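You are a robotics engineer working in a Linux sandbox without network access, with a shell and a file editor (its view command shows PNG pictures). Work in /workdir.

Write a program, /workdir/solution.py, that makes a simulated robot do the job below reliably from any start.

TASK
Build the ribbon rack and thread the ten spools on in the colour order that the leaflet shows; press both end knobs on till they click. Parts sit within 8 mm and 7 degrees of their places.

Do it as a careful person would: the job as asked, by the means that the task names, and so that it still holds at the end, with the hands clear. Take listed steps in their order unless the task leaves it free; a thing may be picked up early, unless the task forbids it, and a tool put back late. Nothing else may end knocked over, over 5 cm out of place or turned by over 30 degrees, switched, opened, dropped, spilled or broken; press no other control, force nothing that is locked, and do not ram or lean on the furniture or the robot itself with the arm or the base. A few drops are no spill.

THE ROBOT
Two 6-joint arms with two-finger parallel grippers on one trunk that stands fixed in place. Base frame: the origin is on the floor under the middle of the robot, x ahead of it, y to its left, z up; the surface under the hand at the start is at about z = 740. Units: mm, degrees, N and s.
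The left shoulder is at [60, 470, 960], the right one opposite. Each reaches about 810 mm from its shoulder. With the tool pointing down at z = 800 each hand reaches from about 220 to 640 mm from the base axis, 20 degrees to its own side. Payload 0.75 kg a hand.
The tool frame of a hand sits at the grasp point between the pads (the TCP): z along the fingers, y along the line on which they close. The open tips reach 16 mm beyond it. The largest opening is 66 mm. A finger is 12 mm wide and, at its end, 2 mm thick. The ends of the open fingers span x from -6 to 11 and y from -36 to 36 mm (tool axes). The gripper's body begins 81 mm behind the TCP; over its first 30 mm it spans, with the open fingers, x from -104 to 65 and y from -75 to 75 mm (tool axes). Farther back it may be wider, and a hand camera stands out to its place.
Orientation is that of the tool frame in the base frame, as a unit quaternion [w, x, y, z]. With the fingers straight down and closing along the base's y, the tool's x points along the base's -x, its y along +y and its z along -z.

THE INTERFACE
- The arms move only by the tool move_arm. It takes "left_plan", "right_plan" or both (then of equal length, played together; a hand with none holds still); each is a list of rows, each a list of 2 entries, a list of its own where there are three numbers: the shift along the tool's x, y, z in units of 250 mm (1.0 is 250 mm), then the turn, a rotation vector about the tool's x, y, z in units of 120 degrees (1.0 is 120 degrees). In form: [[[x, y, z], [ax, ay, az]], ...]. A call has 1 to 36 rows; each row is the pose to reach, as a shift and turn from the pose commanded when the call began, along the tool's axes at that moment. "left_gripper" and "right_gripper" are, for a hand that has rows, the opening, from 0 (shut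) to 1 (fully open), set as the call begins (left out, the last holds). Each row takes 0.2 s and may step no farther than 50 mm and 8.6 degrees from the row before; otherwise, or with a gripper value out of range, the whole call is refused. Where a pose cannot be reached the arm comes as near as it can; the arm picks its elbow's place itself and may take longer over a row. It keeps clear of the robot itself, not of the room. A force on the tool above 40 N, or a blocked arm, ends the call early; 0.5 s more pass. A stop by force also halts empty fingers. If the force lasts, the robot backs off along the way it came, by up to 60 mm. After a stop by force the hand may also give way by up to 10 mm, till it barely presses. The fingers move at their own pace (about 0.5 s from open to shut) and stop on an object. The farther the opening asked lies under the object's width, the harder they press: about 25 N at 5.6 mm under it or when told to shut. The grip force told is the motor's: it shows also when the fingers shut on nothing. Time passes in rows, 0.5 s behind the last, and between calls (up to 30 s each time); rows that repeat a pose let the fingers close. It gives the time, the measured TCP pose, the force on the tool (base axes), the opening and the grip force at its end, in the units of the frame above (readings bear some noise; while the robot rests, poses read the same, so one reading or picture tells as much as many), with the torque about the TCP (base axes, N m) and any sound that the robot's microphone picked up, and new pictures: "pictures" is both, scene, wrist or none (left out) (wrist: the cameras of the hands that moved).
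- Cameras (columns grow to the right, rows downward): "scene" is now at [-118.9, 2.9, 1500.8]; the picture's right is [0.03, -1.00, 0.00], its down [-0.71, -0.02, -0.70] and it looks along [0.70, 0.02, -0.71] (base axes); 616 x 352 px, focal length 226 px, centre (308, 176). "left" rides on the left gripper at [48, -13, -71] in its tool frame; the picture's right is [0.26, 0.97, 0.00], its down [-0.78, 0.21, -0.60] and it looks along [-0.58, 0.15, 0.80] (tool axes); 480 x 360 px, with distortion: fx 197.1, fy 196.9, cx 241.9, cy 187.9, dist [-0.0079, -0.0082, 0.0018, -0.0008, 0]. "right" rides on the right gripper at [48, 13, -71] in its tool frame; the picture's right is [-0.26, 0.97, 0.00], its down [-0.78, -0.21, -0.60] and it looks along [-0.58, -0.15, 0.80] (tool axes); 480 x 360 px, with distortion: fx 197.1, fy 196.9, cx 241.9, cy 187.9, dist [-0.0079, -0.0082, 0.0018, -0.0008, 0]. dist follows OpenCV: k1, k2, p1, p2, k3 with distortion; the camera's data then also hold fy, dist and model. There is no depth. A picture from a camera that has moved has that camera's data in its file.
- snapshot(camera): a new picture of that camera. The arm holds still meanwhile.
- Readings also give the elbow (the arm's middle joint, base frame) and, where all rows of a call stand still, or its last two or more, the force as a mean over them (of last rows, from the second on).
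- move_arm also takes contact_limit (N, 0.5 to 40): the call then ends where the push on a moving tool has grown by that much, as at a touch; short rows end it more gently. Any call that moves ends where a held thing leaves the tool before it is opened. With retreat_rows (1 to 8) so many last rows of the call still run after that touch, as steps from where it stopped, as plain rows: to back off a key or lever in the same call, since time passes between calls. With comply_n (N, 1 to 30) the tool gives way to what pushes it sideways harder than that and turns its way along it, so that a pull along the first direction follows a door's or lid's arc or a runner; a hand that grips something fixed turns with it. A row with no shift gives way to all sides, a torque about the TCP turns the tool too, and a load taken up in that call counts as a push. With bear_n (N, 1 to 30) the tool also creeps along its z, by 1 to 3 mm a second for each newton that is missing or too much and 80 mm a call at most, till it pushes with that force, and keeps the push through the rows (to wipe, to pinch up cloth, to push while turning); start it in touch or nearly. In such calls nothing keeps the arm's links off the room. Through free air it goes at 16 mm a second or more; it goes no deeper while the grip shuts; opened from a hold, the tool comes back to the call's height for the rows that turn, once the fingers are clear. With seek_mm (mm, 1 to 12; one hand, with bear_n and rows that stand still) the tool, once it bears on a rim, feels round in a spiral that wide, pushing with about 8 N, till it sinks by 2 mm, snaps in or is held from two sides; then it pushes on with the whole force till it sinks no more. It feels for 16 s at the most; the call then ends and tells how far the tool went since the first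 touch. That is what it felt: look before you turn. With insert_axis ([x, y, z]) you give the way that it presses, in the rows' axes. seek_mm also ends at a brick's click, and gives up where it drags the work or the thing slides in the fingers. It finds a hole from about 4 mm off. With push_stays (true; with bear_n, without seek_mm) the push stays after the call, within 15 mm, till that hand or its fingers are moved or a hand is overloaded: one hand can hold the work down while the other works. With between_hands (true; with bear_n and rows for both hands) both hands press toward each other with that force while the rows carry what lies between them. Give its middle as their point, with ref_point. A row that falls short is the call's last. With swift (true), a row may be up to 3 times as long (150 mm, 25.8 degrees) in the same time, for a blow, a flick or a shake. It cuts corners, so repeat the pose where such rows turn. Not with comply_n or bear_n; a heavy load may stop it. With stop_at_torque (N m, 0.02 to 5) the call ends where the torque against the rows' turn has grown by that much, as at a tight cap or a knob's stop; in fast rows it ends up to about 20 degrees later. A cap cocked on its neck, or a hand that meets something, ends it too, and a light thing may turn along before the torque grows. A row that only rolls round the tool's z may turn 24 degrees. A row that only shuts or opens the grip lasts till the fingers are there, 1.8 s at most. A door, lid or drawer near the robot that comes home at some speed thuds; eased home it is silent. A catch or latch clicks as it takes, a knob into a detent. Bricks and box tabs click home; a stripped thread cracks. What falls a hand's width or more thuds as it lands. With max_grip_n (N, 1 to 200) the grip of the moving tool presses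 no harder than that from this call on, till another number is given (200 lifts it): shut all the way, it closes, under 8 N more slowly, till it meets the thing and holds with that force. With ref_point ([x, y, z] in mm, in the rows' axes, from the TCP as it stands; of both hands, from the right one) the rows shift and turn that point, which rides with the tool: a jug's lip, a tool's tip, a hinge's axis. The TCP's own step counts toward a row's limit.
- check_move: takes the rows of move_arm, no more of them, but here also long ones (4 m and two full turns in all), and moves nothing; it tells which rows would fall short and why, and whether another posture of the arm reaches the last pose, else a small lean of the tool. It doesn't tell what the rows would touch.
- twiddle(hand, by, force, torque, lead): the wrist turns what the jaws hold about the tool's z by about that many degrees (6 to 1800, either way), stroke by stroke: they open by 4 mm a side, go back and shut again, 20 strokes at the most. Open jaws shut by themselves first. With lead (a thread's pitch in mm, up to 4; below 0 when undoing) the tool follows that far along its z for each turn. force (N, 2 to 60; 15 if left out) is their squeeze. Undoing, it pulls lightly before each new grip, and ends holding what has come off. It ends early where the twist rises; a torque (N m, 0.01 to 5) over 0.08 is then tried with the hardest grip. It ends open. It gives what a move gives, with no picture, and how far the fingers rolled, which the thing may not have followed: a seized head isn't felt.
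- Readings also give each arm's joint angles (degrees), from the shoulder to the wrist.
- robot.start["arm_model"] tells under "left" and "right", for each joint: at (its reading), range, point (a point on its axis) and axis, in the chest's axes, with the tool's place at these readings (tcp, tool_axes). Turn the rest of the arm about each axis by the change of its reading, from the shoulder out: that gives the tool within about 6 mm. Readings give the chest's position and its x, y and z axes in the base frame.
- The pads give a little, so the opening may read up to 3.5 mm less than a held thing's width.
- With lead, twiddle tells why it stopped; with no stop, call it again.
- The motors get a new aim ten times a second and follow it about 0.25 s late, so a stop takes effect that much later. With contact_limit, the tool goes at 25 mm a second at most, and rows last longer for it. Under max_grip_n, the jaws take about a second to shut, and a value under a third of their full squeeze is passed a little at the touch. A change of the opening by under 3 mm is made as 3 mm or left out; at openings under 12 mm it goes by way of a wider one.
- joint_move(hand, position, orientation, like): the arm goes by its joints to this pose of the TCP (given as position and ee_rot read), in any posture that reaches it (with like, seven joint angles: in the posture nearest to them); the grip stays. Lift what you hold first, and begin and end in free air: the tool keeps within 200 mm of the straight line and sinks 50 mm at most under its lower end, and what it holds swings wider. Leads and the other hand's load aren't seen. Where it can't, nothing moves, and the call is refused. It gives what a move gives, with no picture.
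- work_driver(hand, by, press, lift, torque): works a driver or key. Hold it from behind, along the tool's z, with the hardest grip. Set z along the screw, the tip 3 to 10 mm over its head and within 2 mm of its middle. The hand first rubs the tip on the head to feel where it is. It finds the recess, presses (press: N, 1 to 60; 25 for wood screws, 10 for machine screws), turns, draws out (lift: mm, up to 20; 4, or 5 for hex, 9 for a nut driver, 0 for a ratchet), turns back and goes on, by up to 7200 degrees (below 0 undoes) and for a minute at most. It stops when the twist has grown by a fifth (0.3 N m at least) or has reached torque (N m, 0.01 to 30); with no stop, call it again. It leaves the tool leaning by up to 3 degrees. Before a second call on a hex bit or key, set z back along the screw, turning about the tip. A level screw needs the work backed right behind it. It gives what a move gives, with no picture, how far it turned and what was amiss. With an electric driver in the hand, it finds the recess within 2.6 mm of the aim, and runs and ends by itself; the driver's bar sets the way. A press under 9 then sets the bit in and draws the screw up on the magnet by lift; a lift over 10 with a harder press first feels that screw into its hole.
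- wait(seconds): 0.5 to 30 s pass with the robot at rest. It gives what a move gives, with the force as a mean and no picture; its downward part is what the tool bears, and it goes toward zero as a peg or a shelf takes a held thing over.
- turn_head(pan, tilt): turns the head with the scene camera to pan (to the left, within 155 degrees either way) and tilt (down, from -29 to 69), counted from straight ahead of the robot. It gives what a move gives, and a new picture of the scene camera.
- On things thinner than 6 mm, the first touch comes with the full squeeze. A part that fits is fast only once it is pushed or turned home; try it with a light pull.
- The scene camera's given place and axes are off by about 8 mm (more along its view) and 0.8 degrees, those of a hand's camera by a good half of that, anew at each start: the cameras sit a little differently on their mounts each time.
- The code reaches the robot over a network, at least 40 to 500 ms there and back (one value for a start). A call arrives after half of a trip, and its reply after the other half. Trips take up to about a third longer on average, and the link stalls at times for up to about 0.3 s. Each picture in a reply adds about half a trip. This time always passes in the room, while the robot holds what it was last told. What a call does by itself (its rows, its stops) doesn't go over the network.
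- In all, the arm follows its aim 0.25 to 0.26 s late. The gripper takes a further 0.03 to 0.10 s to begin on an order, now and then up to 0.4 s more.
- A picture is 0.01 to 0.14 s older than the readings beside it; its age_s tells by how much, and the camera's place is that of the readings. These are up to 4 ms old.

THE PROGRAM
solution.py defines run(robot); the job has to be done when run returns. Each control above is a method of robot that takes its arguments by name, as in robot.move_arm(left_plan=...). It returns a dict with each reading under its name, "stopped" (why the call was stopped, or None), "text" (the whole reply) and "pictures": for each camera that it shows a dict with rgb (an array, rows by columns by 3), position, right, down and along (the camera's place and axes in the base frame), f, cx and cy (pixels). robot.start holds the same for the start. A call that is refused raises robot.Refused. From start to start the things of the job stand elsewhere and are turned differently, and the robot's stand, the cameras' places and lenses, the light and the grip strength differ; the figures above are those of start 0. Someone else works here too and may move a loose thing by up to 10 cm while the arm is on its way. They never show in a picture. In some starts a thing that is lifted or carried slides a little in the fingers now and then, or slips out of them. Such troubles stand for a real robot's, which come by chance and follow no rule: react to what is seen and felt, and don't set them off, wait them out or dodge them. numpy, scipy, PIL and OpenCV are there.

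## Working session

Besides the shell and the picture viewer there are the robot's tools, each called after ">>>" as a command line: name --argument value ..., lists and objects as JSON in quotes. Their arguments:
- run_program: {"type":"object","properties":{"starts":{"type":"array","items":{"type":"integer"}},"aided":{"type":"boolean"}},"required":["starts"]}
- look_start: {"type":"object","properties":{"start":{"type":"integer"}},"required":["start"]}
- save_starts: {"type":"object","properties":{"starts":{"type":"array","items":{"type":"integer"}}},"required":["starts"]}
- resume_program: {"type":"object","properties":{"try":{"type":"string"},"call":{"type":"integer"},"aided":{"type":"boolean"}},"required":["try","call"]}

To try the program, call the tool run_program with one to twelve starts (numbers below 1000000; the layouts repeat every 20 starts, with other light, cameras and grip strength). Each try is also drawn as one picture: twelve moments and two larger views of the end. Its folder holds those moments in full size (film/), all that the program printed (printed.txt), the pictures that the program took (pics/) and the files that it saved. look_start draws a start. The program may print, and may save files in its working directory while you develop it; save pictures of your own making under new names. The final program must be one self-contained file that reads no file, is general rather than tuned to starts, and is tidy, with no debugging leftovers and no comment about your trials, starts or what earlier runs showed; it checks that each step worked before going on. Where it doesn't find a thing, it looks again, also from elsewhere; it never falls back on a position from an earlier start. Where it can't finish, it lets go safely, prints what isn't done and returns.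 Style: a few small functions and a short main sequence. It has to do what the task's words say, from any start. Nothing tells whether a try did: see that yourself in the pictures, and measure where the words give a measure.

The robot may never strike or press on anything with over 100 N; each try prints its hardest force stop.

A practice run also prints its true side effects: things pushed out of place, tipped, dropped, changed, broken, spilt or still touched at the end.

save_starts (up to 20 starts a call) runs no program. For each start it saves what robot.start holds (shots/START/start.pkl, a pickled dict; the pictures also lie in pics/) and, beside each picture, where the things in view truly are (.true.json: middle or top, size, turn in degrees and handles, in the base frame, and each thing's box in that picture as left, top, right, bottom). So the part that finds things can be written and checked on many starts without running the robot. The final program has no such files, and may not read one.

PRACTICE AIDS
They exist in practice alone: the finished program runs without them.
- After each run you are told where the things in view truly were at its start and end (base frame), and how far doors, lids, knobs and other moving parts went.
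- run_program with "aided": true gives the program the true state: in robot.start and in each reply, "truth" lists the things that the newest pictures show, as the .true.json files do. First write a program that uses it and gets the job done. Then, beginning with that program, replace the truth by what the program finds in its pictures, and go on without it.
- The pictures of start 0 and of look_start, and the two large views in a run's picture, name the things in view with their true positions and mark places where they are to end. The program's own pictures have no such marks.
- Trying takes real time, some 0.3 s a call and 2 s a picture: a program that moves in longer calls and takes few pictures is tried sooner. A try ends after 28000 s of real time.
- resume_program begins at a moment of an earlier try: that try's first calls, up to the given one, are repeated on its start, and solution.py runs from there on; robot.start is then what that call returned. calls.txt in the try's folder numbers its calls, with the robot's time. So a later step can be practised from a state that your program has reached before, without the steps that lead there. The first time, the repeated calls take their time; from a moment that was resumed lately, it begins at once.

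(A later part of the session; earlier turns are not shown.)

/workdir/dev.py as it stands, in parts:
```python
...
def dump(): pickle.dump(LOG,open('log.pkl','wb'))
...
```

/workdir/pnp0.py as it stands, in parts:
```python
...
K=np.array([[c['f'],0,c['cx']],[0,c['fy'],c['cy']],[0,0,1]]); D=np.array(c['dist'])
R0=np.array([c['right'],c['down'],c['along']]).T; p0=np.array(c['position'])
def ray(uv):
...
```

View /workdir/view/a.png

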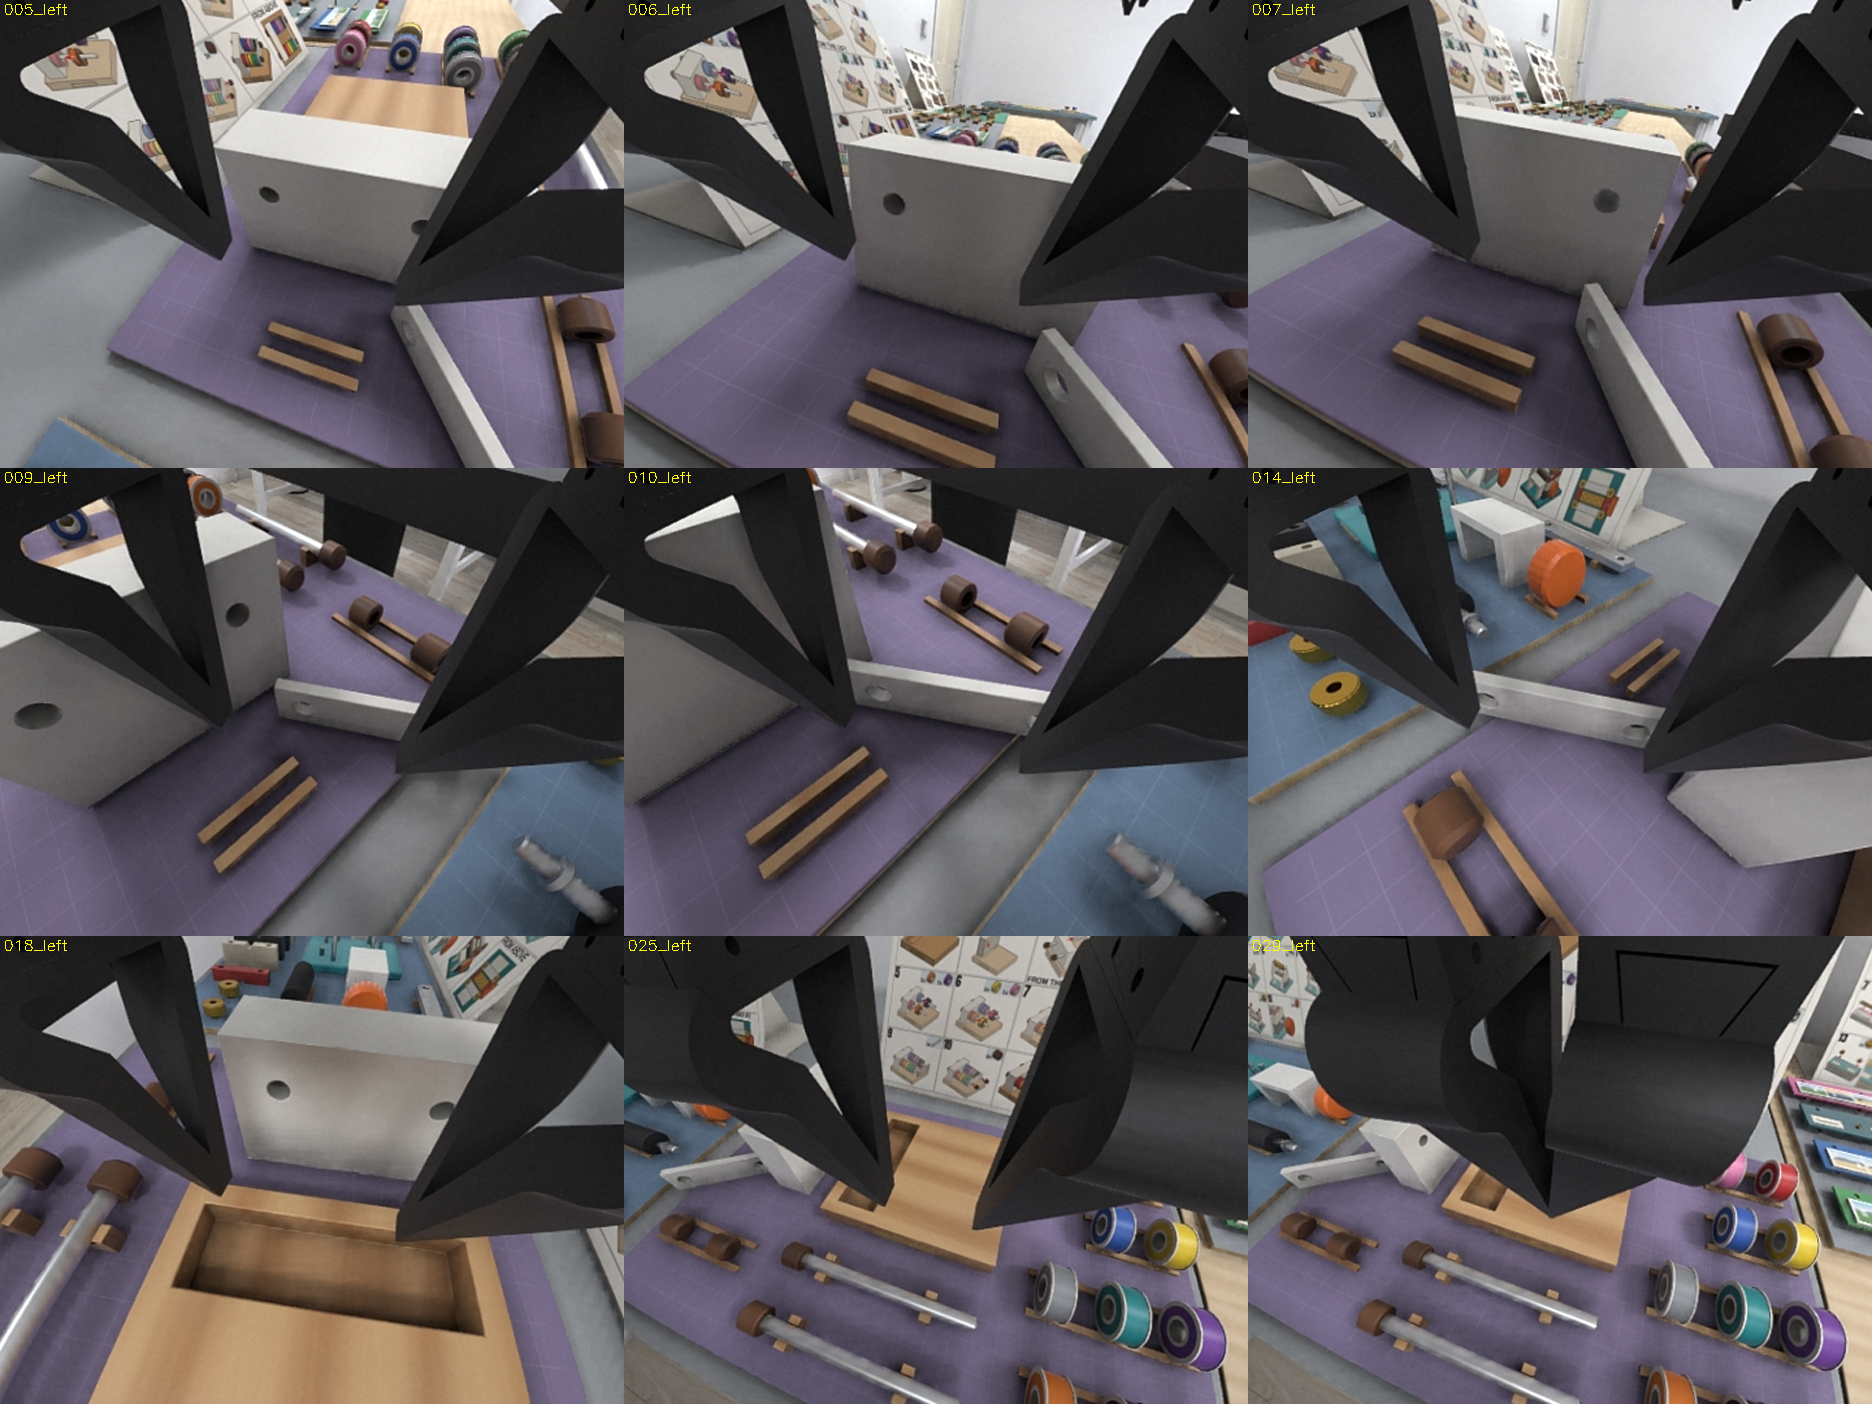

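View /workdir/view/b.png

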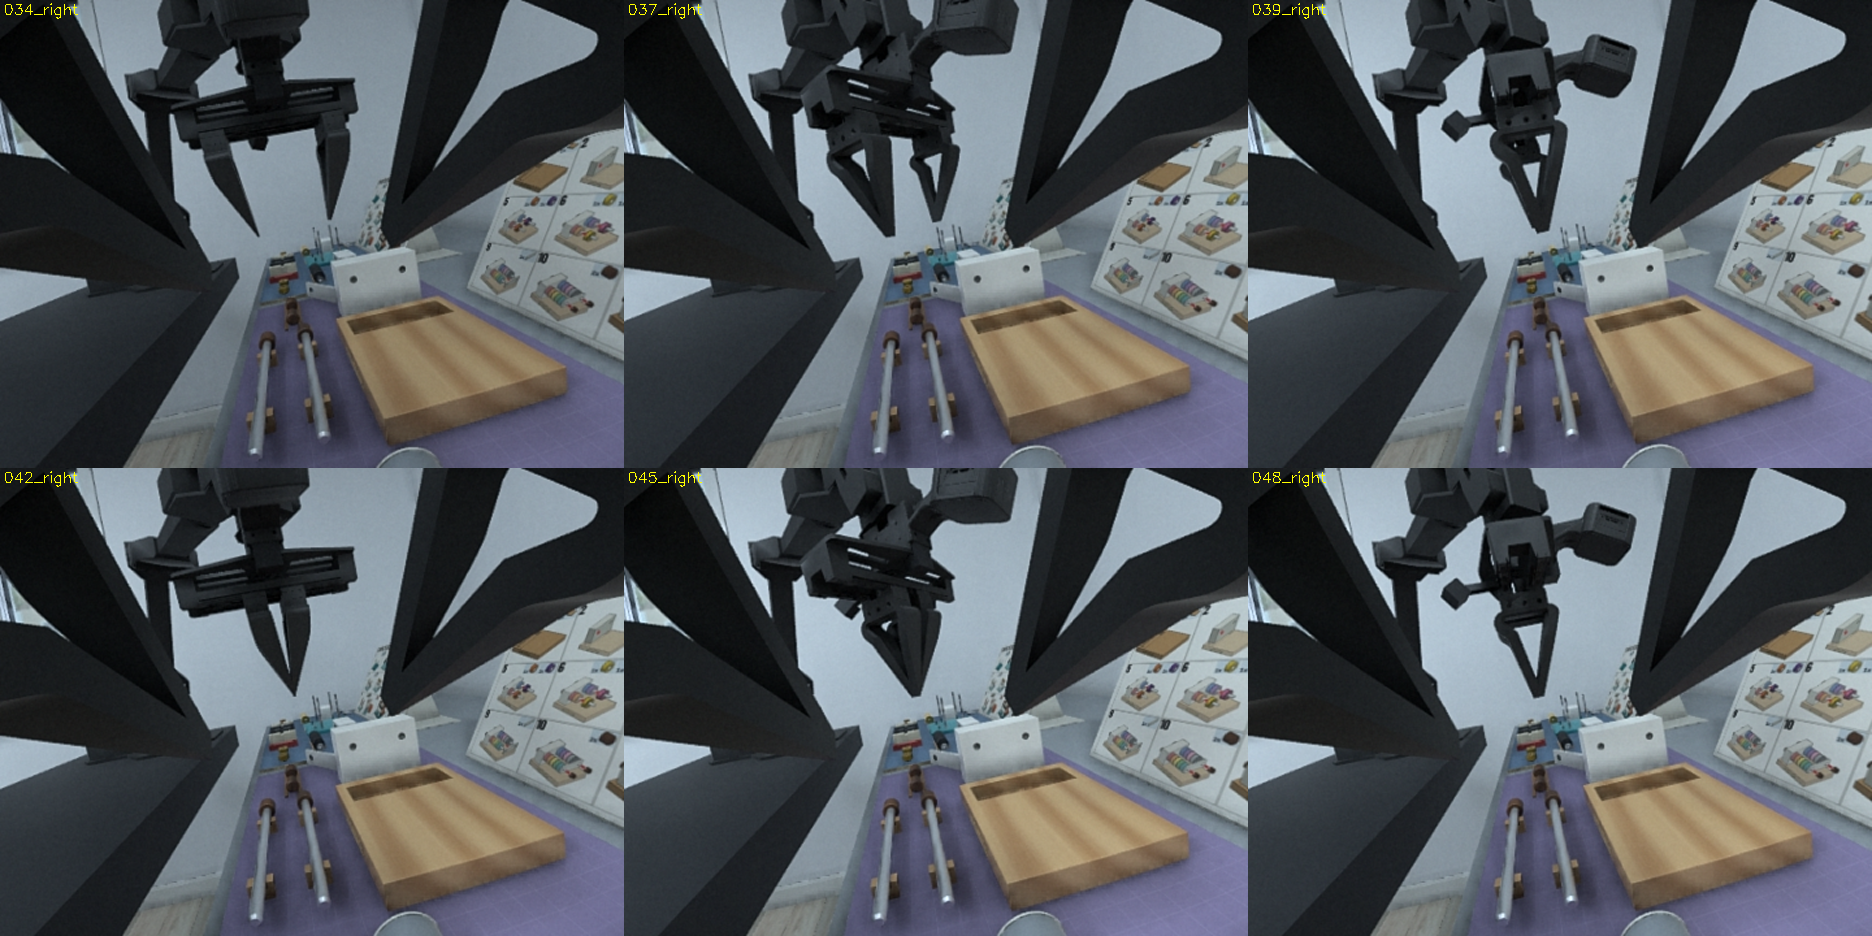

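```bash
cd /workdir; cat > vis0.py <<'EOF'
# calibration version of the edge fitter (dimensions as parameters)
import numpy as np, cv2, json, pickle, glob
from scipy.spatial.transform import Rotation as Rot
from scipy.spatial import ConvexHull
from scipy.ndimage import map_coordinates
np.set_printoptions(suppress=True,precision=2,linewidth=200)
def pose(p=(0,0,0),R=np.eye(3)):
    T=np.eye(4); T[:3,:3]=R; T[:3,3]=p; return T
def rot(v): return Rot.from_rotvec(v,degrees=True).as_matrix()
def apply(T,P): return P@T[:3,:3].T+T[:3,3]
def nudged(T,x): return pose(T[:3,3]+x[:3],rot(x[3:])@T[:3,:3])
def gap(A,B): return np.r_[A[:3,3]-B[:3,3],Rot.from_matrix(A[:3,:3]@B[:3,:3].T).as_rotvec(degrees=True)]
def unit(v): return v/np.maximum(np.linalg.norm(v,axis=-1,keepdims=True),1e-9)
inv=np.linalg.inv
class Box:
    def __init__(s,mat,x,y,z,n=None):
        s.mat=mat; s.lo=np.array([x[0],y[0],z[0]],float); s.hi=np.array([x[1],y[1],z[1]],float)
        P=[];T=[]
        for a in range(3):
            b,c=(a+1)%3,(a+2)%3
            k=int(np.ceil(round((s.hi[a]-s.lo[a])/20+0.3)*5+1)) if n is None else n[a]
            t=(np.arange(k)+.5)/k
            for u in (s.lo[b],s.hi[b]):
                for v in (s.lo[c],s.hi[c]):
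                    p=np.zeros((k,3)); p[:,a]=s.lo[a]+t*(s.hi[a]-s.lo[a]); p[:,b]=u; p[:,c]=v
                    P.append(p); T.append(np.tile(np.eye(3)[a],(k,1)))
        s.P=np.vstack(P); s.T=np.vstack(T)
    def edges(s,o): return s.P,s.T
    def hit(s,o,D):
        D=np.where(np.abs(D)<1e-9,1e-9,D)
        a=(s.lo-o)/D; b=(s.hi-o)/D
        n=np.minimum(a,b); t0=n.max(1); t1=np.maximum(a,b).min(1)
        return np.where((t0<t1)&(t0>0),t0,np.inf),n.argmax(1)
class Cyl:
    def __init__(s,mat,r,y,x=0,z=0,n=36,m=6):
        s.mat=mat; s.r=r; s.y=y; s.c=np.array([x,0,z],float); s.m=m
        a=(np.arange(n)+.5)*2*np.pi/n
        ring=np.c_[np.cos(a),0*a,np.sin(a)]
        s.P=np.vstack([s.c+r*ring+[0,v,0] for v in y]); s.T=np.tile(np.cross(ring,[0,1,0]),(2,1))
    def edges(s,o):
        d=(o-s.c)*[1,0,1]; L=np.linalg.norm(d); k=min(s.r/L,1); d/=L
        ys=s.y[0]+(np.arange(s.m)+.5)/s.m*(s.y[1]-s.y[0])
        P=[s.c+s.r*(k*d+sg*np.sqrt(1-k*k)*np.cross(d,[0,1,0]))+ys[:,None]*[0,1,0] for sg in (1,-1)]
        return np.vstack([s.P]+P),np.vstack([s.T,np.tile([0,1.,0],(2*s.m,1))])
    def hit(s,o,D):
        o=o-s.c; a=D[:,0]**2+D[:,2]**2+1e-12; b=(o[0]*D[:,0]+o[2]*D[:,2])/a
        q=b*b-(o[0]**2+o[2]**2-s.r**2)/a; w=np.sqrt(np.maximum(q,0))
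        dy=np.where(np.abs(D[:,1])<1e-9,1e-9,D[:,1]); u=(s.y[0]-o[1])/dy; v=(s.y[1]-o[1])/dy
        t0=np.maximum(-b-w,np.minimum(u,v)); t1=np.minimum(-b+w,np.maximum(u,v))
        return np.where((q>0)&(t0<t1)&(t0>0),t0,np.inf),(t0>-b-w)*1
MATS=['any','mat','wood','slot','white','hole','metal','brown','card','red','orange','yellow','green','teal','blue','purple','pink','grey','black','finger']
M={m:i for i,m in enumerate(MATS)}
SP=dict(green=(305,-161),black=(305,-105),orange=(305,-49),purple=(388,-161),teal=(388,-105),grey=(388,-49),yellow=(471,-161),blue=(471,-105),red=(554,-161),pink=(554,-105))
D0=dict(mx0=250,mx1=611,my0=-192,my1=371,bx0=394,bx1=566,by0=2.5,by1=193,bz=769,sx0=409,sx1=551,sy0=137,sy1=179,
 rail_i=15,rail_o=20,rail_z=754,rail_y0=-179,rail_y1=-31,rail_y2=-86,kr_i=9,kr_o=14,kr_z=753,kr_y0=243,kr_y1=353,kr_x=325,
 tr_x=25,tr_y=334,tr_i=5,tr_o=10,tr_z=755,rs_i=6,rs_o=11,rs_z=765,rs_y0=52.5,rs_y1=155,rs_w=4,
 up_x=70,up_y=21,up_z=97,up_hx=43,up_hz=68,up_hr=6.5,up_cx=480,up_cy=251,
 sp_R=24,sp_w=10,sp_f=8.5,sp_r=22.5,sp_l=20.5,sp_h=11.5,sp_b=8.5,sp_z=772.4,sp_x=305,sp_dx=83,sp_y=-161,sp_dy=56,
 rod_r=6,rod_y0=9.5,rod_y1=178,rod_y2=195.5,rod_R=12,rod_z=767,rod_x0=286,rod_x1=342,kn_R=12,kn_y0=-7.5,kn_y1=10.5,kn_h=7,kn_z=761,kn_a=267,kn_b=330,
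 tb_x=60,tb_y=4,tb_z=16,tb_hx=43,tb_hr=8,tb_px=400,tb_py=340,tb_a=35)
def model(d,tie=True):
    class o: pass
    o.__dict__; d=type('d',(),d)
    kit=[Box('mat',(d.mx0,d.mx1),(d.my0,d.my1),(748.9,749),(60,90,1)),Box('wood',(d.bx0,d.bx1),(d.by0,d.by1),(749,d.bz),(40,45,5)),Box('slot',(d.sx0,d.sx1),(d.sy0,d.sy1),(d.bz-.01,d.bz+.02),(36,12,1))]
    for k in range(4):
        x=d.sp_x+k*d.sp_dx
        for sg in (1,-1): kit.append(Box('wood',sorted((x+sg*d.rail_i,x+sg*d.rail_o)),(d.rail_y0,d.rail_y1 if k<2 else d.rail_y2),(749,d.rail_z),(2,30,2)))
    for sg in (1,-1):
        kit.append(Box('wood',sorted((d.kr_x+sg*d.kr_i,d.kr_x+sg*d.kr_o)),(d.kr_y0,d.kr_y1),(749,d.kr_z),(2,25,1)))
        kit.append(Box('wood',(480-d.tr_x,480+d.tr_x),sorted((d.tr_y+sg*d.tr_i,d.tr_y+sg*d.tr_o)),(749,d.tr_z),(14,2,2)))
        for x in (d.rod_x0,d.rod_x1):
            for y in (d.rs_y0,d.rs_y1): kit.append(Box('wood',sorted((x+sg*d.rs_i,x+sg*d.rs_o)),(y-d.rs_w,y+d.rs_w),(749,d.rs_z),(2,3,4)))
    B={'kit':(pose(),kit)}
    B['upright']=(pose((d.up_cx,d.up_cy,749)),[Box('white',(-d.up_x,d.up_x),(-d.up_y,d.up_y),(0,d.up_z),(35,12,24))]+[Cyl('hole',d.up_hr,(-d.up_y-.02,d.up_y+.02),sg*d.up_hx,d.up_hz,20,1) for sg in (1,-1)])
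    for c,(x,y) in SP.items():
        B[c]=(pose((d.sp_x+(x-305)/83*d.sp_dx,d.sp_y+(y+161)/56*d.sp_dy,d.sp_z)),[Cyl('card',d.sp_R,(-d.sp_w,-d.sp_f),m=1),Cyl('card',d.sp_R,(d.sp_f,d.sp_w),m=1),Cyl(c,d.sp_r,(-d.sp_f,d.sp_f)),Cyl(c,d.sp_l,(-d.sp_w-.02,d.sp_w+.02),m=1),Cyl('card',d.sp_h,(-d.sp_w-.04,d.sp_w+.04),n=24,m=1),Cyl('hole',d.sp_b,(-d.sp_w-.06,d.sp_w+.06),n=20,m=1)])
    for k,x in enumerate((d.rod_x0,d.rod_x1)): B['rod%d'%k]=(pose((x,0,d.rod_z)),[Cyl('metal',d.rod_r,(d.rod_y0,d.rod_y1),n=12,m=40),Cyl('brown',d.rod_R,(d.rod_y1,d.rod_y2),n=24)])
    for k,y in enumerate((d.kn_a,d.kn_b)): B['knob%d'%k]=(pose((d.kr_x,y,d.kn_z)),[Cyl('brown',d.kn_R,(d.kn_y0,d.kn_y1),n=24),Cyl('hole',d.kn_h,(0,d.kn_y1+.02),n=16,m=1)])
    if tie: B['tie']=(pose((d.tb_px,d.tb_py,749+d.tb_z),rot((0,0,d.tb_a+90))),[Box('white',(-d.tb_x,d.tb_x),(-d.tb_y,d.tb_y),(-d.tb_z,d.tb_z),(30,3,9))]+[Cyl('hole',d.tb_hr,(-d.tb_y-.02,d.tb_y+.02),sg*d.tb_hx,0,20,1) for sg in (1,-1)])
    return B
def cast(B,o,D):
    t=np.full(len(D),np.inf); mat=np.zeros(len(D),int); face=np.zeros(len(D),int)
    for T,solids in B.values():
        ol=(o-T[:3,3])@T[:3,:3]; Dl=D@T[:3,:3]
        P=np.vstack([s.P for s in solids]); c=(P.min(0)+P.max(0))/2; r=np.linalg.norm(P-c,axis=1).max()+4
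        i=np.flatnonzero(np.linalg.norm(np.cross(c-ol,Dl),axis=1)<r)
        for s in solids:
            h,f=s.hit(ol,Dl[i]); k=h<t[i]; t[i[k]]=h[k]; mat[i[k]]=M[s.mat]; face[i[k]]=f[k]
    return t,mat,face
class Cam:
    def __init__(s,c,rgb):
        s.c=c; s.img=rgb.astype(np.float32); s.h,s.w=rgb.shape[:2]
        U,_,V=np.linalg.svd(np.array([c['right'],c['down'],c['along']]).T)
        s.T0=pose(c['position'],U@V); s.T=s.T0.copy()
        s.f=np.array([c['f'],c.get('fy',c['f'])]); s.cc=np.array([c['cx'],c['cy']])+OFF; s.k=np.array(c.get('dist',np.zeros(5)))
    def project(s,P,T=None):
        T=s.T if T is None else T
        q=(P-T[:3,3])@T[:3,:3]; z=np.maximum(q[...,2],1e-3); x=np.clip(q[...,0]/z,-2,2); y=np.clip(q[...,1]/z,-2,2); r=x*x+y*y; k=s.k
        g=1+r*(k[0]+r*(k[1]+r*k[4]))
        return np.stack([x*g+2*k[2]*x*y+k[3]*(r+2*x*x),y*g+k[2]*(r+2*y*y)+2*k[3]*x*y],-1)*s.f+s.cc
    def inside(s,uv,m=3): return (uv[...,0]>m)&(uv[...,1]>m)&(uv[...,0]<s.w-1-m)&(uv[...,1]<s.h-1-m)
    def at(s,uv,img=None):
        img=s.img if img is None else img
        u=uv.reshape(-1,1,2).astype(np.float32)
        o=np.concatenate([cv2.remap(img,u[i:i+30000],None,cv2.INTER_LINEAR,borderMode=cv2.BORDER_REPLICATE) for i in range(0,len(u),30000)])
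        return o.reshape(uv.shape[:-1]+img.shape[2:])
OFF=-0.5
def load(f):
    return Cam(json.load(open(f[:-4]+'.json')),cv2.imread(f)[...,::-1])
def all_edges(B,o):
    P=[];T=[]
    for Tb,solids in B.values():
        ol=(o-Tb[:3,3])@Tb[:3,:3]
        for s in solids:
            p,t=s.edges(ol); P.append(apply(Tb,p)); T.append(t@Tb[:3,:3].T)
    return np.vstack(P),np.vstack(T)
def visible(B,cam):
    o=cam.T[:3,3]; P,T=all_edges(B,o); uv=cam.project(P)
    i=np.flatnonzero(cam.inside(uv)); i=i[cam.at(uv[i],cam.mask)<.01]
    P,T,uv=P[i],T[i],uv[i]
    D=unit(P-o); L=np.linalg.norm(P-o,axis=1); side=unit(np.cross(D,T))
    t,m,f=cast(B,o,np.vstack([D,unit(D-side*1.2/197),unit(D+side*1.2/197),unit(D-side*.15/197),unit(D+side*.15/197)])); t=t.reshape(5,-1); m=m.reshape(5,-1); f=f.reshape(5,-1)
    ok=(np.maximum(t[3],t[4])>L-.6)&(np.minimum(np.abs(t[3]-L),np.abs(t[4]-L))<1.5)&(m[1]==m[3])&(m[2]==m[4])&((m[1]!=m[2])|((f[1]!=f[2])&np.isin(m[1],[M['white'],M['wood']])))&(np.linalg.norm(np.cross(D,T),axis=1)>.3)
    tg=unit(cam.project(P+T*.1)-uv); n=np.c_[-tg[:,1],tg[:,0]]
    n*=np.sign(((cam.project(P+side*.1)-uv)*n).sum(1))[:,None]
    return i[ok],P[ok],uv[ok],n[ok],m[1][ok],m[2][ok]
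def feat(c):
    l=np.log(c+6); return np.stack([l[...,0]-l[...,1],l[...,2]-l[...,1],l.mean(-1)],-1)
def draw(B,cam,s=3,extra=None):
    im=cv2.resize(np.clip(cam.img,0,255).astype(np.uint8)[...,::-1],None,fx=s,fy=s,interpolation=cv2.INTER_CUBIC)
    i,P,uv,n,a,b=visible(B,cam)
    for p in uv: cv2.circle(im,tuple(np.round(((p+.5)*s-.5)*16).astype(int)),16,(0,255,0),-1,cv2.LINE_AA,4)
    return cv2.rotate(im,cv2.ROTATE_180)
def dark_mask(cam):
    g=cv2.GaussianBlur(cam.img.max(2),(0,0),1); m=(g<62).astype(np.uint8)
    m=cv2.morphologyEx(m,cv2.MORPH_OPEN,np.ones((5,5),np.uint8))
    n,lab=cv2.connectedComponents(m); keep=np.unique(np.r_[lab[-1],lab[180:,0],lab[180:,-1]]); m=np.isin(lab,keep[keep>0])
    return cv2.dilate(m.astype(np.float32),np.ones((9,9),np.uint8))
EOF
cat > t1.py <<'EOF'
from vis0 import *
cam=load('shots/0/pics/000_left.png'); cam.mask=dark_mask(cam)
cam.T=nudged(cam.T0,np.array([-4,-12.3,-3.5,.3,-3.6,3.7]))
B=model(D0)
cv2.imwrite('view/a.png',draw(B,cam))
u,v=np.meshgrid(np.arange(0,480,2),np.arange(0,360,2)); D=unit(np.c_[(np.c_[u.ravel(),v.ravel()]-cam.cc)/cam.f,np.ones(u.size)])@cam.T[:3,:3].T
t,m,f=cast(B,cam.T[:3,3],D); uv=cam.project(cam.T[:3,3]+D*100); ok=cam.at(uv,cam.mask)<.01; F=feat(cam.at(uv))
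for k,n in enumerate(MATS):
    s=F[ok&(m==k)]
    if len(s)>3: print(n,len(s),np.median(s,0),np.percentile(s,85,axis=0)-np.percentile(s,15,axis=0))
EOF
python3 t1.py
```

```text
any 15497 [ 0.01 -0.01  4.84] [0.09 0.12 0.71]
mat 8713 [0.09 0.22 4.68] [0.02 0.03 0.31]
wood 1870 [ 0.21 -0.29  4.97] [0.06 0.12 0.59]
slot 371 [ 0.28 -0.32  4.5 ] [0.07 0.07 0.66]
white 985 [ 0.02 -0.02  5.26] [0.03 0.04 0.35]
hole 138 [ 0.03 -0.03  4.05] [0.05 0.04 0.63]
metal 774 [0.   0.02 5.07] [0.06 0.08 0.7 ]
brown 297 [ 0.29 -0.18  4.23] [0.08 0.18 0.3 ]
card 515 [ 0.07 -0.01  4.54] [0.17 0.21 1.02]
orange 153 [ 0.52 -0.52  4.62] [0.19 0.44 0.9 ]
yellow 169 [ 0.14 -0.73  4.41] [0.08 0.69 1.07]
teal 266 [-0.58  0.04  4.48] [0.59 0.04 1.12]
blue 77 [-0.27  0.48  4.61] [0.26 0.24 0.73]
purple 76 [0.32 0.53 3.76] [0.31 0.58 0.64]
grey 204 [-0.01  0.03  4.86] [0.1  0.03 1.  ]
black 21 [0.14 0.03 3.15] [0.12 0.11 1.08]
```

View /workdir/view/a.png

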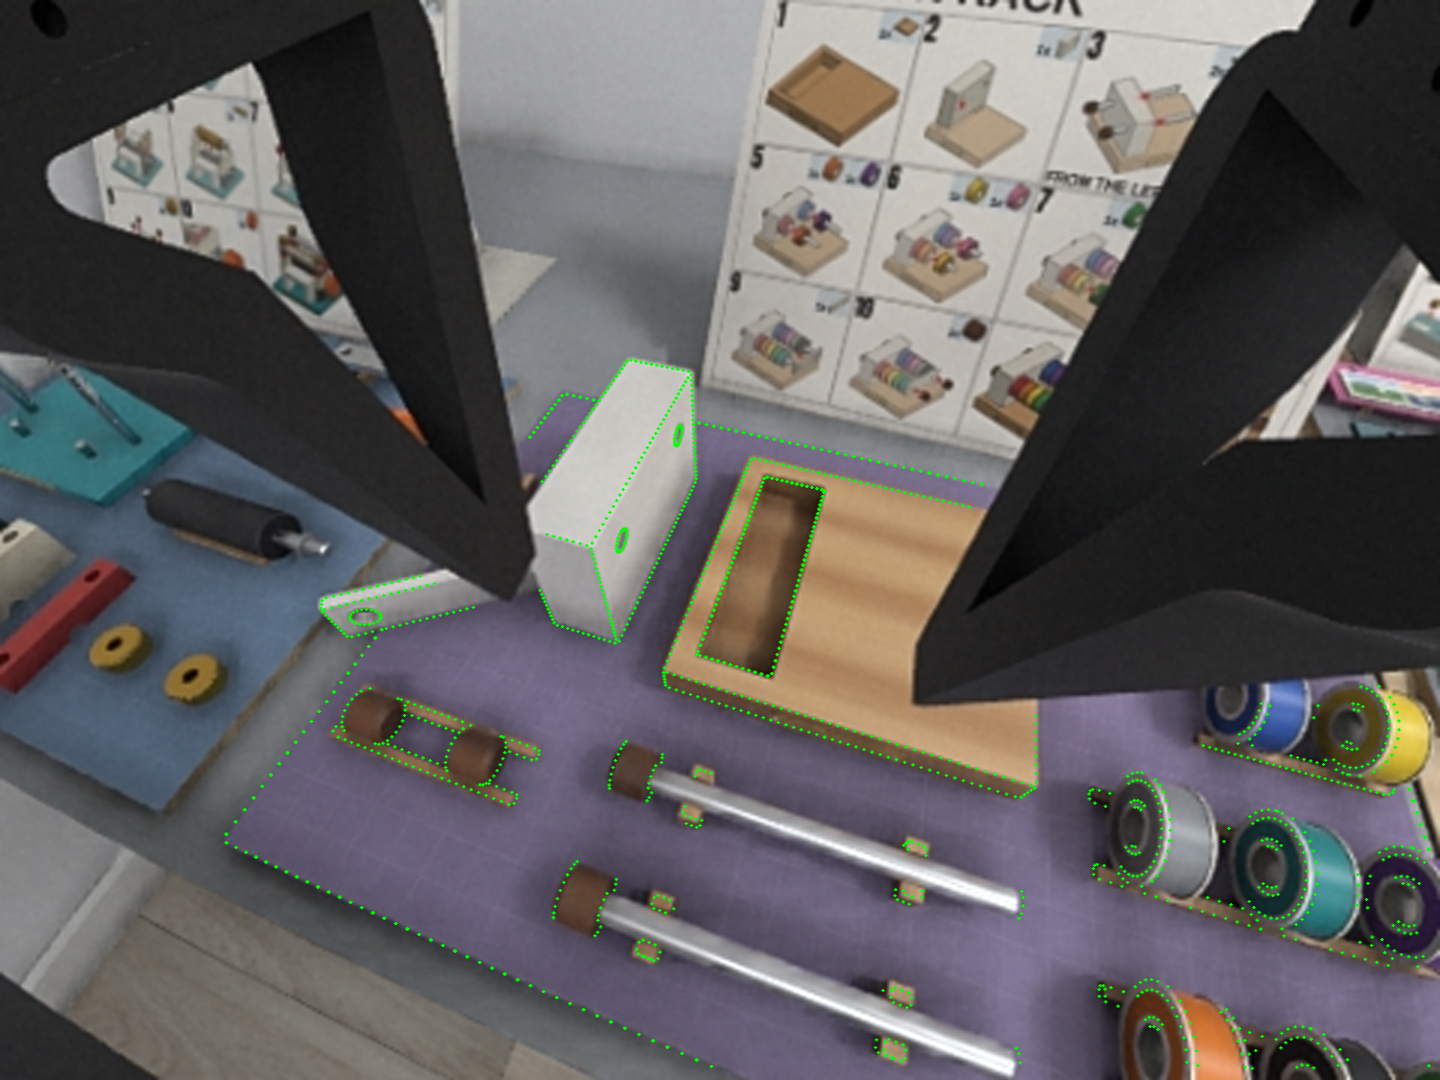

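```bash
cd /workdir; python3 - <<'EOF'
s=open('vis0.py').read()
s=s.replace("&(np.minimum(np.abs(t[3]-L),np.abs(t[4]-L))<1.5)","")
s+='''
COL=dict(any=(0,0,0,9,9,9),mat=(.09,.22,0,.035,.06,.45),wood=(.22,-.30,.1,.06,.11,.6),slot=(.28,-.32,-.3,.07,.11,.6),white=(.02,-.02,.45,.04,.06,.45),hole=(0,0,-.6,.2,.2,.8),metal=(.01,.03,.3,.05,.09,.6),brown=(.29,-.18,-.5,.08,.11,.45),card=(.02,-.01,.2,.07,.08,.6),
 red=(.9,0,-.5,.35,.15,.6),orange=(.55,-.6,-.1,.15,.25,.6),yellow=(.12,-.9,-.1,.08,.3,.6),green=(-.6,-.5,-.4,.25,.2,.6),teal=(-.7,.03,-.3,.3,.08,.6),blue=(-.4,.6,-.2,.22,.2,.6),purple=(.35,.65,-.5,.15,.2,.6),pink=(.42,.25,.2,.12,.1,.6),grey=(-.01,.03,.1,.05,.06,.5),black=(0,.03,-1.1,.1,.1,.45),finger=(0,0,-1.2,.15,.15,.5))
MU=np.array([COL[m][:3] for m in MATS]); SG=np.array([COL[m][3:] for m in MATS])
def like(F,m): return np.exp(-.5*(((F-MU[m])/SG[m])**2).sum(-1)/1.5)
def surface(B,cam,step=12):
    u,v=np.meshgrid(np.arange(4,cam.w,step),np.arange(4,cam.h,step)); uv=np.c_[u.ravel(),v.ravel()].astype(float); uv=uv[cam.at(uv,cam.mask)<.01]
    D=unit(np.c_[(uv-cam.cc)/cam.f,np.ones(len(uv))])@cam.T[:3,:3].T; o=cam.T[:3,3]
    t,m,f=cast(B,o,D); t=np.where(np.isfinite(t),t,np.clip((745-o[2])/np.minimum(D[:,2],-1e-3),0,900))
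    return o+D*t[:,None],m
def balance(B,cam):
    P,m=surface(B,cam,8); F=feat(cam.at(cam.project(P)))
    k=m==M['mat']
    if k.sum()<20: return False
    cam.wb=np.median(F[k],0)-MU[M['mat']]; return True
def coarse(B,cam,tcp,rng=8,step=2):
    P,m=surface(B,cam); F=feat(cv2.GaussianBlur(cam.img,(0,0),1))-cam.wb
    maps=np.zeros((len(MATS),cam.h,cam.w),np.float32)
    for k in set(m): maps[k]=like(F,k)
    maps[0]=.6*(1-maps[1])
    for k in set(m): maps[k]=cv2.GaussianBlur(np.where(cam.mask>0,.45,maps[k]).astype(np.float32),(0,0),3)
    best=(-1,None); g=np.arange(-rng,rng+.1,step)
    for w in np.array(np.meshgrid(g,g,g)).reshape(3,-1).T:
        R=rot(w); T=pose(tcp+R@(cam.T[:3,3]-tcp),R@cam.T[:3,:3]); uv=cam.project(P,T); ok=cam.inside(uv,0); u=uv[ok].round().astype(int)
        sc=maps[m[ok],u[:,1],u[:,0]].sum()+.45*(~ok).sum()
        if sc>best[0]: best=(sc,T)
    cam.T=best[1]; return best[0]/len(P)
def measure(B,cam,L):
    i,P,uv,n,a,b=visible(B,cam)
    s=np.arange(-L-2,L+2.1,.5); tg=np.c_[n[:,1],-n[:,0]]
    C=np.mean([cam.at(uv[:,None]+k*tg[:,None]+s[None,:,None]*n[:,None]) for k in (-.8,0,.8)],0)
    F=feat(C)-cam.wb
    g=np.linalg.norm(C[:,6:-2]-C[:,2:-6],axis=2); Fa=F[:,:-8]; Fb=F[:,8:]; s=s[4:-4]
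    G=(Fb-Fa)*[2,2,1]; e=(MU[b]-MU[a])*[2,2,.35]; known=(a!=0)&(b!=0)&(a!=b)
    cos=np.where(known[:,None],np.clip((unit(G*[1,1,.35])*unit(e)[:,None]).sum(2),0,1),1)
    sc=np.tanh(np.linalg.norm(G,axis=2)/.4)*cos*(.25+like(Fa,a[:,None]))*(.25+like(Fb,b[:,None]))*np.exp(-.5*(s/L)**2)
    peak=np.zeros(g.shape,bool); peak[:,1:-1]=(g[:,1:-1]>=g[:,:-2])&(g[:,1:-1]>g[:,2:])&(g[:,1:-1]>8)
    sc*=peak; k=sc.argmax(1).clip(1,len(s)-2); r=np.arange(len(k)); w=sc[r,k]
    d=s[k]+.25*(g[r,k-1]-g[r,k+1])/np.minimum(g[r,k-1]-2*g[r,k]+g[r,k+1],-1e-6)
    ok=w>.12
    return dict(i=i[ok],P=P[ok],uv=(uv+d[:,None]*n)[ok],n=n[ok],w=np.minimum(w[ok],1),a=a[ok],b=b[ok],total=len(i))
def resid(cam,E,T=None,P=None): return ((cam.project(E['P'] if P is None else P,T)-E['uv'])*E['n']).sum(1)
def fit(B,cam,Ls=(10,6,4,2.5,2)):
    for L in Ls:
        E=measure(B,cam,L)
        for it in range(6):
            r=resid(cam,E); J=np.array([(resid(cam,E,nudged(cam.T,e*.01))-r)/.01 for e in np.eye(6)]).T
            w=E['w']/(1+(r/(L/(3+it)))**2)**1.5
            cam.T=nudged(cam.T,-np.linalg.solve(J.T@(J*w[:,None])+np.diag([.01]*3+[.1]*3),J.T@(w*r)))
    r=resid(cam,E); return (np.abs(r)<.7).sum()/E['total'],np.median(np.abs(r)),E['total']
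'''
open('vis0.py','w').write(s)
EOF
cat > t2.py <<'EOF'
from vis0 import *
import time
B=model(D0); out={}
for run in ('003','005','006'):
  last={}
  for f in sorted(glob.glob(f'runs/{run}_start0/pics/*t.png')):
    cam=load(f); cam.mask=dark_mask(cam); side='left' if 'left' in f else 'right'
    if run!='003' and '000_' in f: continue
    C=np.array([[.26,.97,0],[-.78,.21,-.6],[-.58,.15,.8]]).T if side=='left' else np.array([[-.26,.97,0],[-.78,-.21,-.6],[-.58,-.15,.8]]).T
    tcp=apply(cam.T0,-C.T@np.array([48,-13 if side=='left' else 13,-71]))
    t=time.time()
    if not balance(B,cam): print(f,'no mat'); continue
    sc=coarse(B,cam,tcp); balance(B,cam); q=fit(B,cam)
    tcp2=apply(cam.T@inv(cam.T0),tcp)
    print(f[5:8],f[-13:-4],'%.2f inl %.2f med %.2f n %d'%(sc,*q),cam.wb,tcp2-tcp,gap(cam.T,cam.T0)[3:],'%.1f'%(time.time()-t))
    out[f]=(cam.T,cam.wb,q)
pickle.dump(out,open('poses0.pkl','wb'))
EOF
python3 t2.py > t2.txt; awk 'NR%2==1' t2.txt
```

```text
003 /000_left 0.63 inl 0.68 med 0.46 n 1829 [-0.   -0.    4.69] [ 1.4  -5.51  0.73] [-0.34 -3.09  3.64] 0.8
003 /002_left 0.61 inl 0.48 med 0.35 n 1351 [-0.   -0.01  4.66] [-4.29 -7.81  5.09] [-2.68 -2.25  2.19] 0.6
003 /004_left 0.63 inl 0.07 med 0.23 n 2422 [ 0.  -0.   4.6] [-1.97 -7.58  7.81] [-2.71 -2.16  1.45] 1.0
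003 /007_left 0.47 inl 0.04 med 0.13 n 2529 [-0.   -0.1   4.67] [-3.47 -2.07  6.23] [-6.03 -9.25 -1.39] 0.9
003 /009_left 0.64 inl 0.09 med 0.16 n 2465 [0.  0.  4.7] [ 1.68 -8.2   5.66] [-3.58 -2.52  1.11] 0.8
005 /002_left 0.68 inl 0.48 med 0.47 n 1371 [ 0.   -0.    4.72] [-0.29 -5.34  1.95] [ 0.17 -3.09  3.76] 0.6
005 /005_left 0.72 inl 0.14 med 0.11 n 1663 [-0.   -0.02  4.76] [-0.57 -5.54 -0.82] [-0.59 -4.42  2.63] 0.7
005 /007_left 0.67 inl 0.28 med 0.42 n 1227 [ 0.   -0.01  4.65] [ 2.13 -6.28 -4.98] [-1.24 -4.64  2.83] 0.6
005 /010_left 0.64 inl 0.35 med 0.27 n 1238 [-0.   -0.    4.67] [ 2.23 -1.6  -2.35] [ 2.61 -2.9   3.51] 0.6
005 /013_left 0.71 inl 0.35 med 0.37 n 1020 [-0.01  0.01  4.73] [ 2.03 -2.74  2.16] [-0.31 -2.28  2.63] 0.5
005 /016_left 0.69 inl 0.47 med 0.43 n 1753 [-0.01  0.    4.65] [-0.38 -7.18  3.06] [-1.09 -2.24  2.68] 1.0
005 /018_left 0.68 inl 0.41 med 0.49 n 2231 [-0.   -0.01  4.52] [ 1.28 -7.62 -1.14] [-2.01 -1.99  2.87] 1.0
005 /021_left 0.73 inl 0.45 med 0.44 n 1068 [-0.    0.    4.48] [ 2.06 -6.81  1.07] [-0.52 -1.33  2.95] 0.4
005 025_right 0.63 inl 0.43 med 0.48 n 1538 [-0.09  0.04  4.67] [ 0.79 -3.46 -7.94] [-2.51 -0.07  3.09] 0.6
005 028_right 0.61 inl 0.36 med 0.62 n 1911 [-0.1   0.05  4.54] [ 5.65 -3.02 -3.37] [-3.37  0.69  3.02] 0.7
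005 031_right 0.74 inl 0.27 med 0.53 n 1058 [-0.09  0.05  4.63] [  2.19  -8.27 -11.05] [-4.84  0.58  1.62] 0.4
005 034_right 0.58 inl 0.32 med 0.46 n 1923 [-0.09  0.05  4.4 ] [ 2.29  5.21 -1.65] [-0.32 -1.6   3.02] 0.8
006 /002_left 0.61 inl 0.26 med 0.10 n 1284 [-0.01 -0.    4.65] [1.62 0.03 2.77] [ 0.51 -2.86  3.44] 0.6
006 /005_left 0.62 inl 0.52 med 0.35 n 1338 [-0.   -0.    4.74] [ 0.62 -4.79  1.56] [-0.19 -2.43  3.01] 0.8
006 /007_left 0.68 inl 0.49 med 0.33 n 567 [-0.    0.    4.66] [-2.28 -0.5   0.3 ] [ 1.12 -0.16  3.3 ] 0.8
006 /010_left 0.64 inl 0.55 med 0.37 n 687 [-0.   -0.    4.57] [-2.63 -3.48  1.59] [-0.02 -1.64  2.85] 0.4
006 /013_left 0.65 inl 0.17 med 0.33 n 2062 [-0.    0.    4.79] [ 2.13 -1.7   1.69] [ 1.25 -2.26  3.23] 0.9
006 /016_left 0.66 inl 0.17 med 0.41 n 1988 [-0.    0.    4.76] [ 3.85 -3.89  1.12] [ 2.3  -1.64  3.45] 0.9
006 /018_left 0.74 inl 0.15 med 0.32 n 2157 [ 0.   -0.01  4.62] [-1.17 -1.92  1.9 ] [ 0.33 -2.47  3.15] 0.9
006 /021_left 0.66 inl 0.55 med 0.55 n 1787 [-0.   -0.    4.63] [ 2.7  -8.44  0.48] [-0.26 -2.6   3.71] 0.8
006 /024_left 0.66 inl 0.54 med 0.54 n 1767 [-0.   -0.    4.66] [ 2.96 -8.74  0.43] [-0.19 -2.59  3.72] 0.7
006 /027_left 0.66 inl 0.57 med 0.52 n 1770 [-0.   -0.    4.68] [ 1.52 -6.32  0.61] [-0.46 -2.82  3.71] 0.6
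006 /029_left 0.65 inl 0.55 med 0.53 n 1876 [-0.  -0.   4.7] [ 1.35 -6.26  0.71] [-0.52 -2.88  3.7 ] 0.7
006 037_right 0.66 inl 0.38 med 0.50 n 1865 [-0.09  0.05  4.59] [ 6.61 -9.77 -3.55] [-0.12 -0.41  2.99] 0.6
006 042_right 0.65 inl 0.38 med 0.50 n 1851 [-0.09  0.05  4.59] [ 6.04 -9.87 -4.06] [-0.09 -0.51  3.01] 0.7
006 048_right 0.65 inl 0.39 med 0.50 n 1854 [-0.09  0.04  4.66] [  5.94 -10.44  -4.54] [-0.02 -0.6   3.  ] 0.7
006 052_right 0.62 inl 0.60 med 0.34 n 1530 [-0.09  0.04  4.72] [ 1.03 -7.28 -4.91] [-1.26  0.42  2.98] 0.8
006 054_right 0.63 inl 0.59 med 0.32 n 1404 [-0.09  0.05  4.65] [ 0.71 -7.09 -4.99] [-1.28  0.38  2.98] 0.7
006 057_right 0.64 inl 0.49 med 0.47 n 1200 [-0.09  0.05  4.64] [-1.51 -0.92 -3.33] [-3.48 -0.12  2.18] 0.6
```

```bash
cd /workdir; sed -i 's/r=x\*x+y\*y; k=s.k/r=np.minimum(x*x+y*y,3); k=s.k/' vis0.py; python3 t2.py > t2.txt; cat > t3.py <<'EOF'
from vis0 import *
import vis0, sys
poses=pickle.load(open('poses0.pkl','rb')); cams=[]
for f,(T,wb,q) in poses.items():
    if q[0]<.3 or q[2]<300: print('skip',f,q); continue
    c=load(f); c.mask=dark_mask(c); c.T=T; c.wb=wb; c.name=f; cams.append(c)
d=dict(D0); keys=list(d)
prior={k:3. for k in keys}
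for k in 'up_cx up_cy sp_x sp_y rod_x0 rod_x1 rod_z kn_z kr_x tb_px tb_py sp_z'.split(): prior[k]=.3
for k in 'up_x up_y up_z sp_R sp_w tb_x tb_z kn_R rod_R sp_dx sp_dy'.split(): prior[k]=.2
prior['kn_a']=prior['kn_b']=.01
for outer,L in enumerate((4,3,2.5,2,2,1.5)):
    B=model(d); Es=[measure(B,c,L) for c in cams]
    Bs=[model({**d,k:d[k]+.01}) for k in keys]
    nk=len(keys); H=np.diag([1/prior[k]**2*30 for k in keys]); g=H@np.array([d[k]-D0[k] for k in keys]); keep=[]; allr=[]
    for c,E in zip(cams,Es):
        r=resid(c,E); allr.append(r); o=c.T[:3,3]
        Jc=np.array([(resid(c,E,nudged(c.T,e*.01))-r)/.01 for e in np.eye(6)]).T
        Jd=np.array([(resid(c,E,P=all_edges(b,o)[0][E['i']])-r)/.01 for b in Bs]).T
        w=E['w']/(1+(r/(L/3))**2)
        A=inv(Jc.T@(Jc*w[:,None])+np.eye(6)*1e-3); X=Jc.T@(Jd*w[:,None]); gc=Jc.T@(w*r)
        H+=Jd.T@(Jd*w[:,None])-X.T@A@X; g+=Jd.T@(w*r)-X.T@A@gc; keep.append((A,X,gc))
    x=-np.linalg.solve(H,g)*1.3
    for k,v in zip(keys,x): d[k]+=v
    for c,(A,X,gc) in zip(cams,keep): c.T=nudged(c.T,-A@(gc+X@x))
    B=model(d)
    for c in cams: fit(B,c,(2,))
    print(outer,np.median(np.abs(np.concatenate(allr))),flush=True)
print(', '.join(f'{k}={v:.1f}' for k,v in d.items()))
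pickle.dump((d,{c.name:(c.T,c.wb) for c in cams}),open('ba.pkl','wb'))
EOF
time python3 t3.py
```

```text
skip runs/003_start0/pics/003_left.png (np.float64(0.9022556390977443), np.float64(0.1707793048231116), 133)
skip runs/003_start0/pics/004_left.png (np.float64(0.759090909090909), np.float64(0.21860475602683516), 220)
skip runs/003_start0/pics/005_left.png (np.float64(0.7262569832402235), np.float64(0.13324355956373152), 179)
skip runs/003_start0/pics/007_left.png (np.float64(0.3891213389121339), np.float64(0.1296444051420816), 239)
skip runs/003_start0/pics/008_left.png (np.float64(0.6951219512195121), np.float64(0.13803155428067693), 246)
skip runs/003_start0/pics/009_left.png (np.float64(0.8620689655172413), np.float64(0.1584115190702707), 261)
skip runs/003_start0/pics/010_left.png (np.float64(0.8726591760299626), np.float64(0.1551927365108522), 267)
skip runs/005_start0/pics/035_right.png (np.float64(0.1168091168091168), np.float64(0.31514881772066294), 351)
0 0.5422848910093301
1 0.2542785555124424
2 0.20420397818087302
3 0.18970020860433678
4 0.1833514273166456
5 0.17231360077856933
mx0=250.5, mx1=609.4, my0=-193.1, my1=370.5, bx0=391.5, bx1=559.1, by0=5.0, by1=192.6, bz=776.4, sx0=404.7, sx1=545.8, sy0=136.5, sy1=179.2, rail_i=15.7, rail_o=21.5, rail_z=754.2, rail_y0=-179.1, rail_y1=-31.4, rail_y2=-87.2, kr_i=9.7, kr_o=15.4, kr_z=753.0, kr_y0=243.8, kr_y1=353.5, kr_x=325.1, tr_x=25.0, tr_y=333.8, tr_i=4.6, tr_o=10.5, tr_z=756.9, rs_i=5.4, rs_o=12.3, rs_z=766.8, rs_y0=53.7, rs_y1=156.8, rs_w=4.8, up_x=69.9, up_y=20.9, up_z=96.9, up_hx=43.0, up_hz=69.2, up_hr=6.2, up_cx=480.1, up_cy=251.0, sp_R=24.0, sp_w=10.1, sp_f=8.5, sp_r=22.7, sp_l=19.9, sp_h=12.0, sp_b=8.8, sp_z=772.4, sp_x=305.2, sp_dx=83.0, sp_y=-161.1, sp_dy=56.0, rod_r=5.5, rod_y0=11.5, rod_y1=179.2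, rod_y2=196.0, rod_R=11.9, rod_z=767.0, rod_x0=285.8, rod_x1=341.9, kn_R=11.9, kn_y0=-7.7, kn_y1=9.8, kn_h=7.0, kn_z=760.9, kn_a=267.0, kn_b=330.0, tb_x=60.0, tb_y=3.7, tb_z=15.9, tb_hx=42.9, tb_hr=7.3, tb_px=400.1, tb_py=340.1, tb_a=34.8
real	3m35.049s
user	4m6.657s
sys	0m0.581s
```

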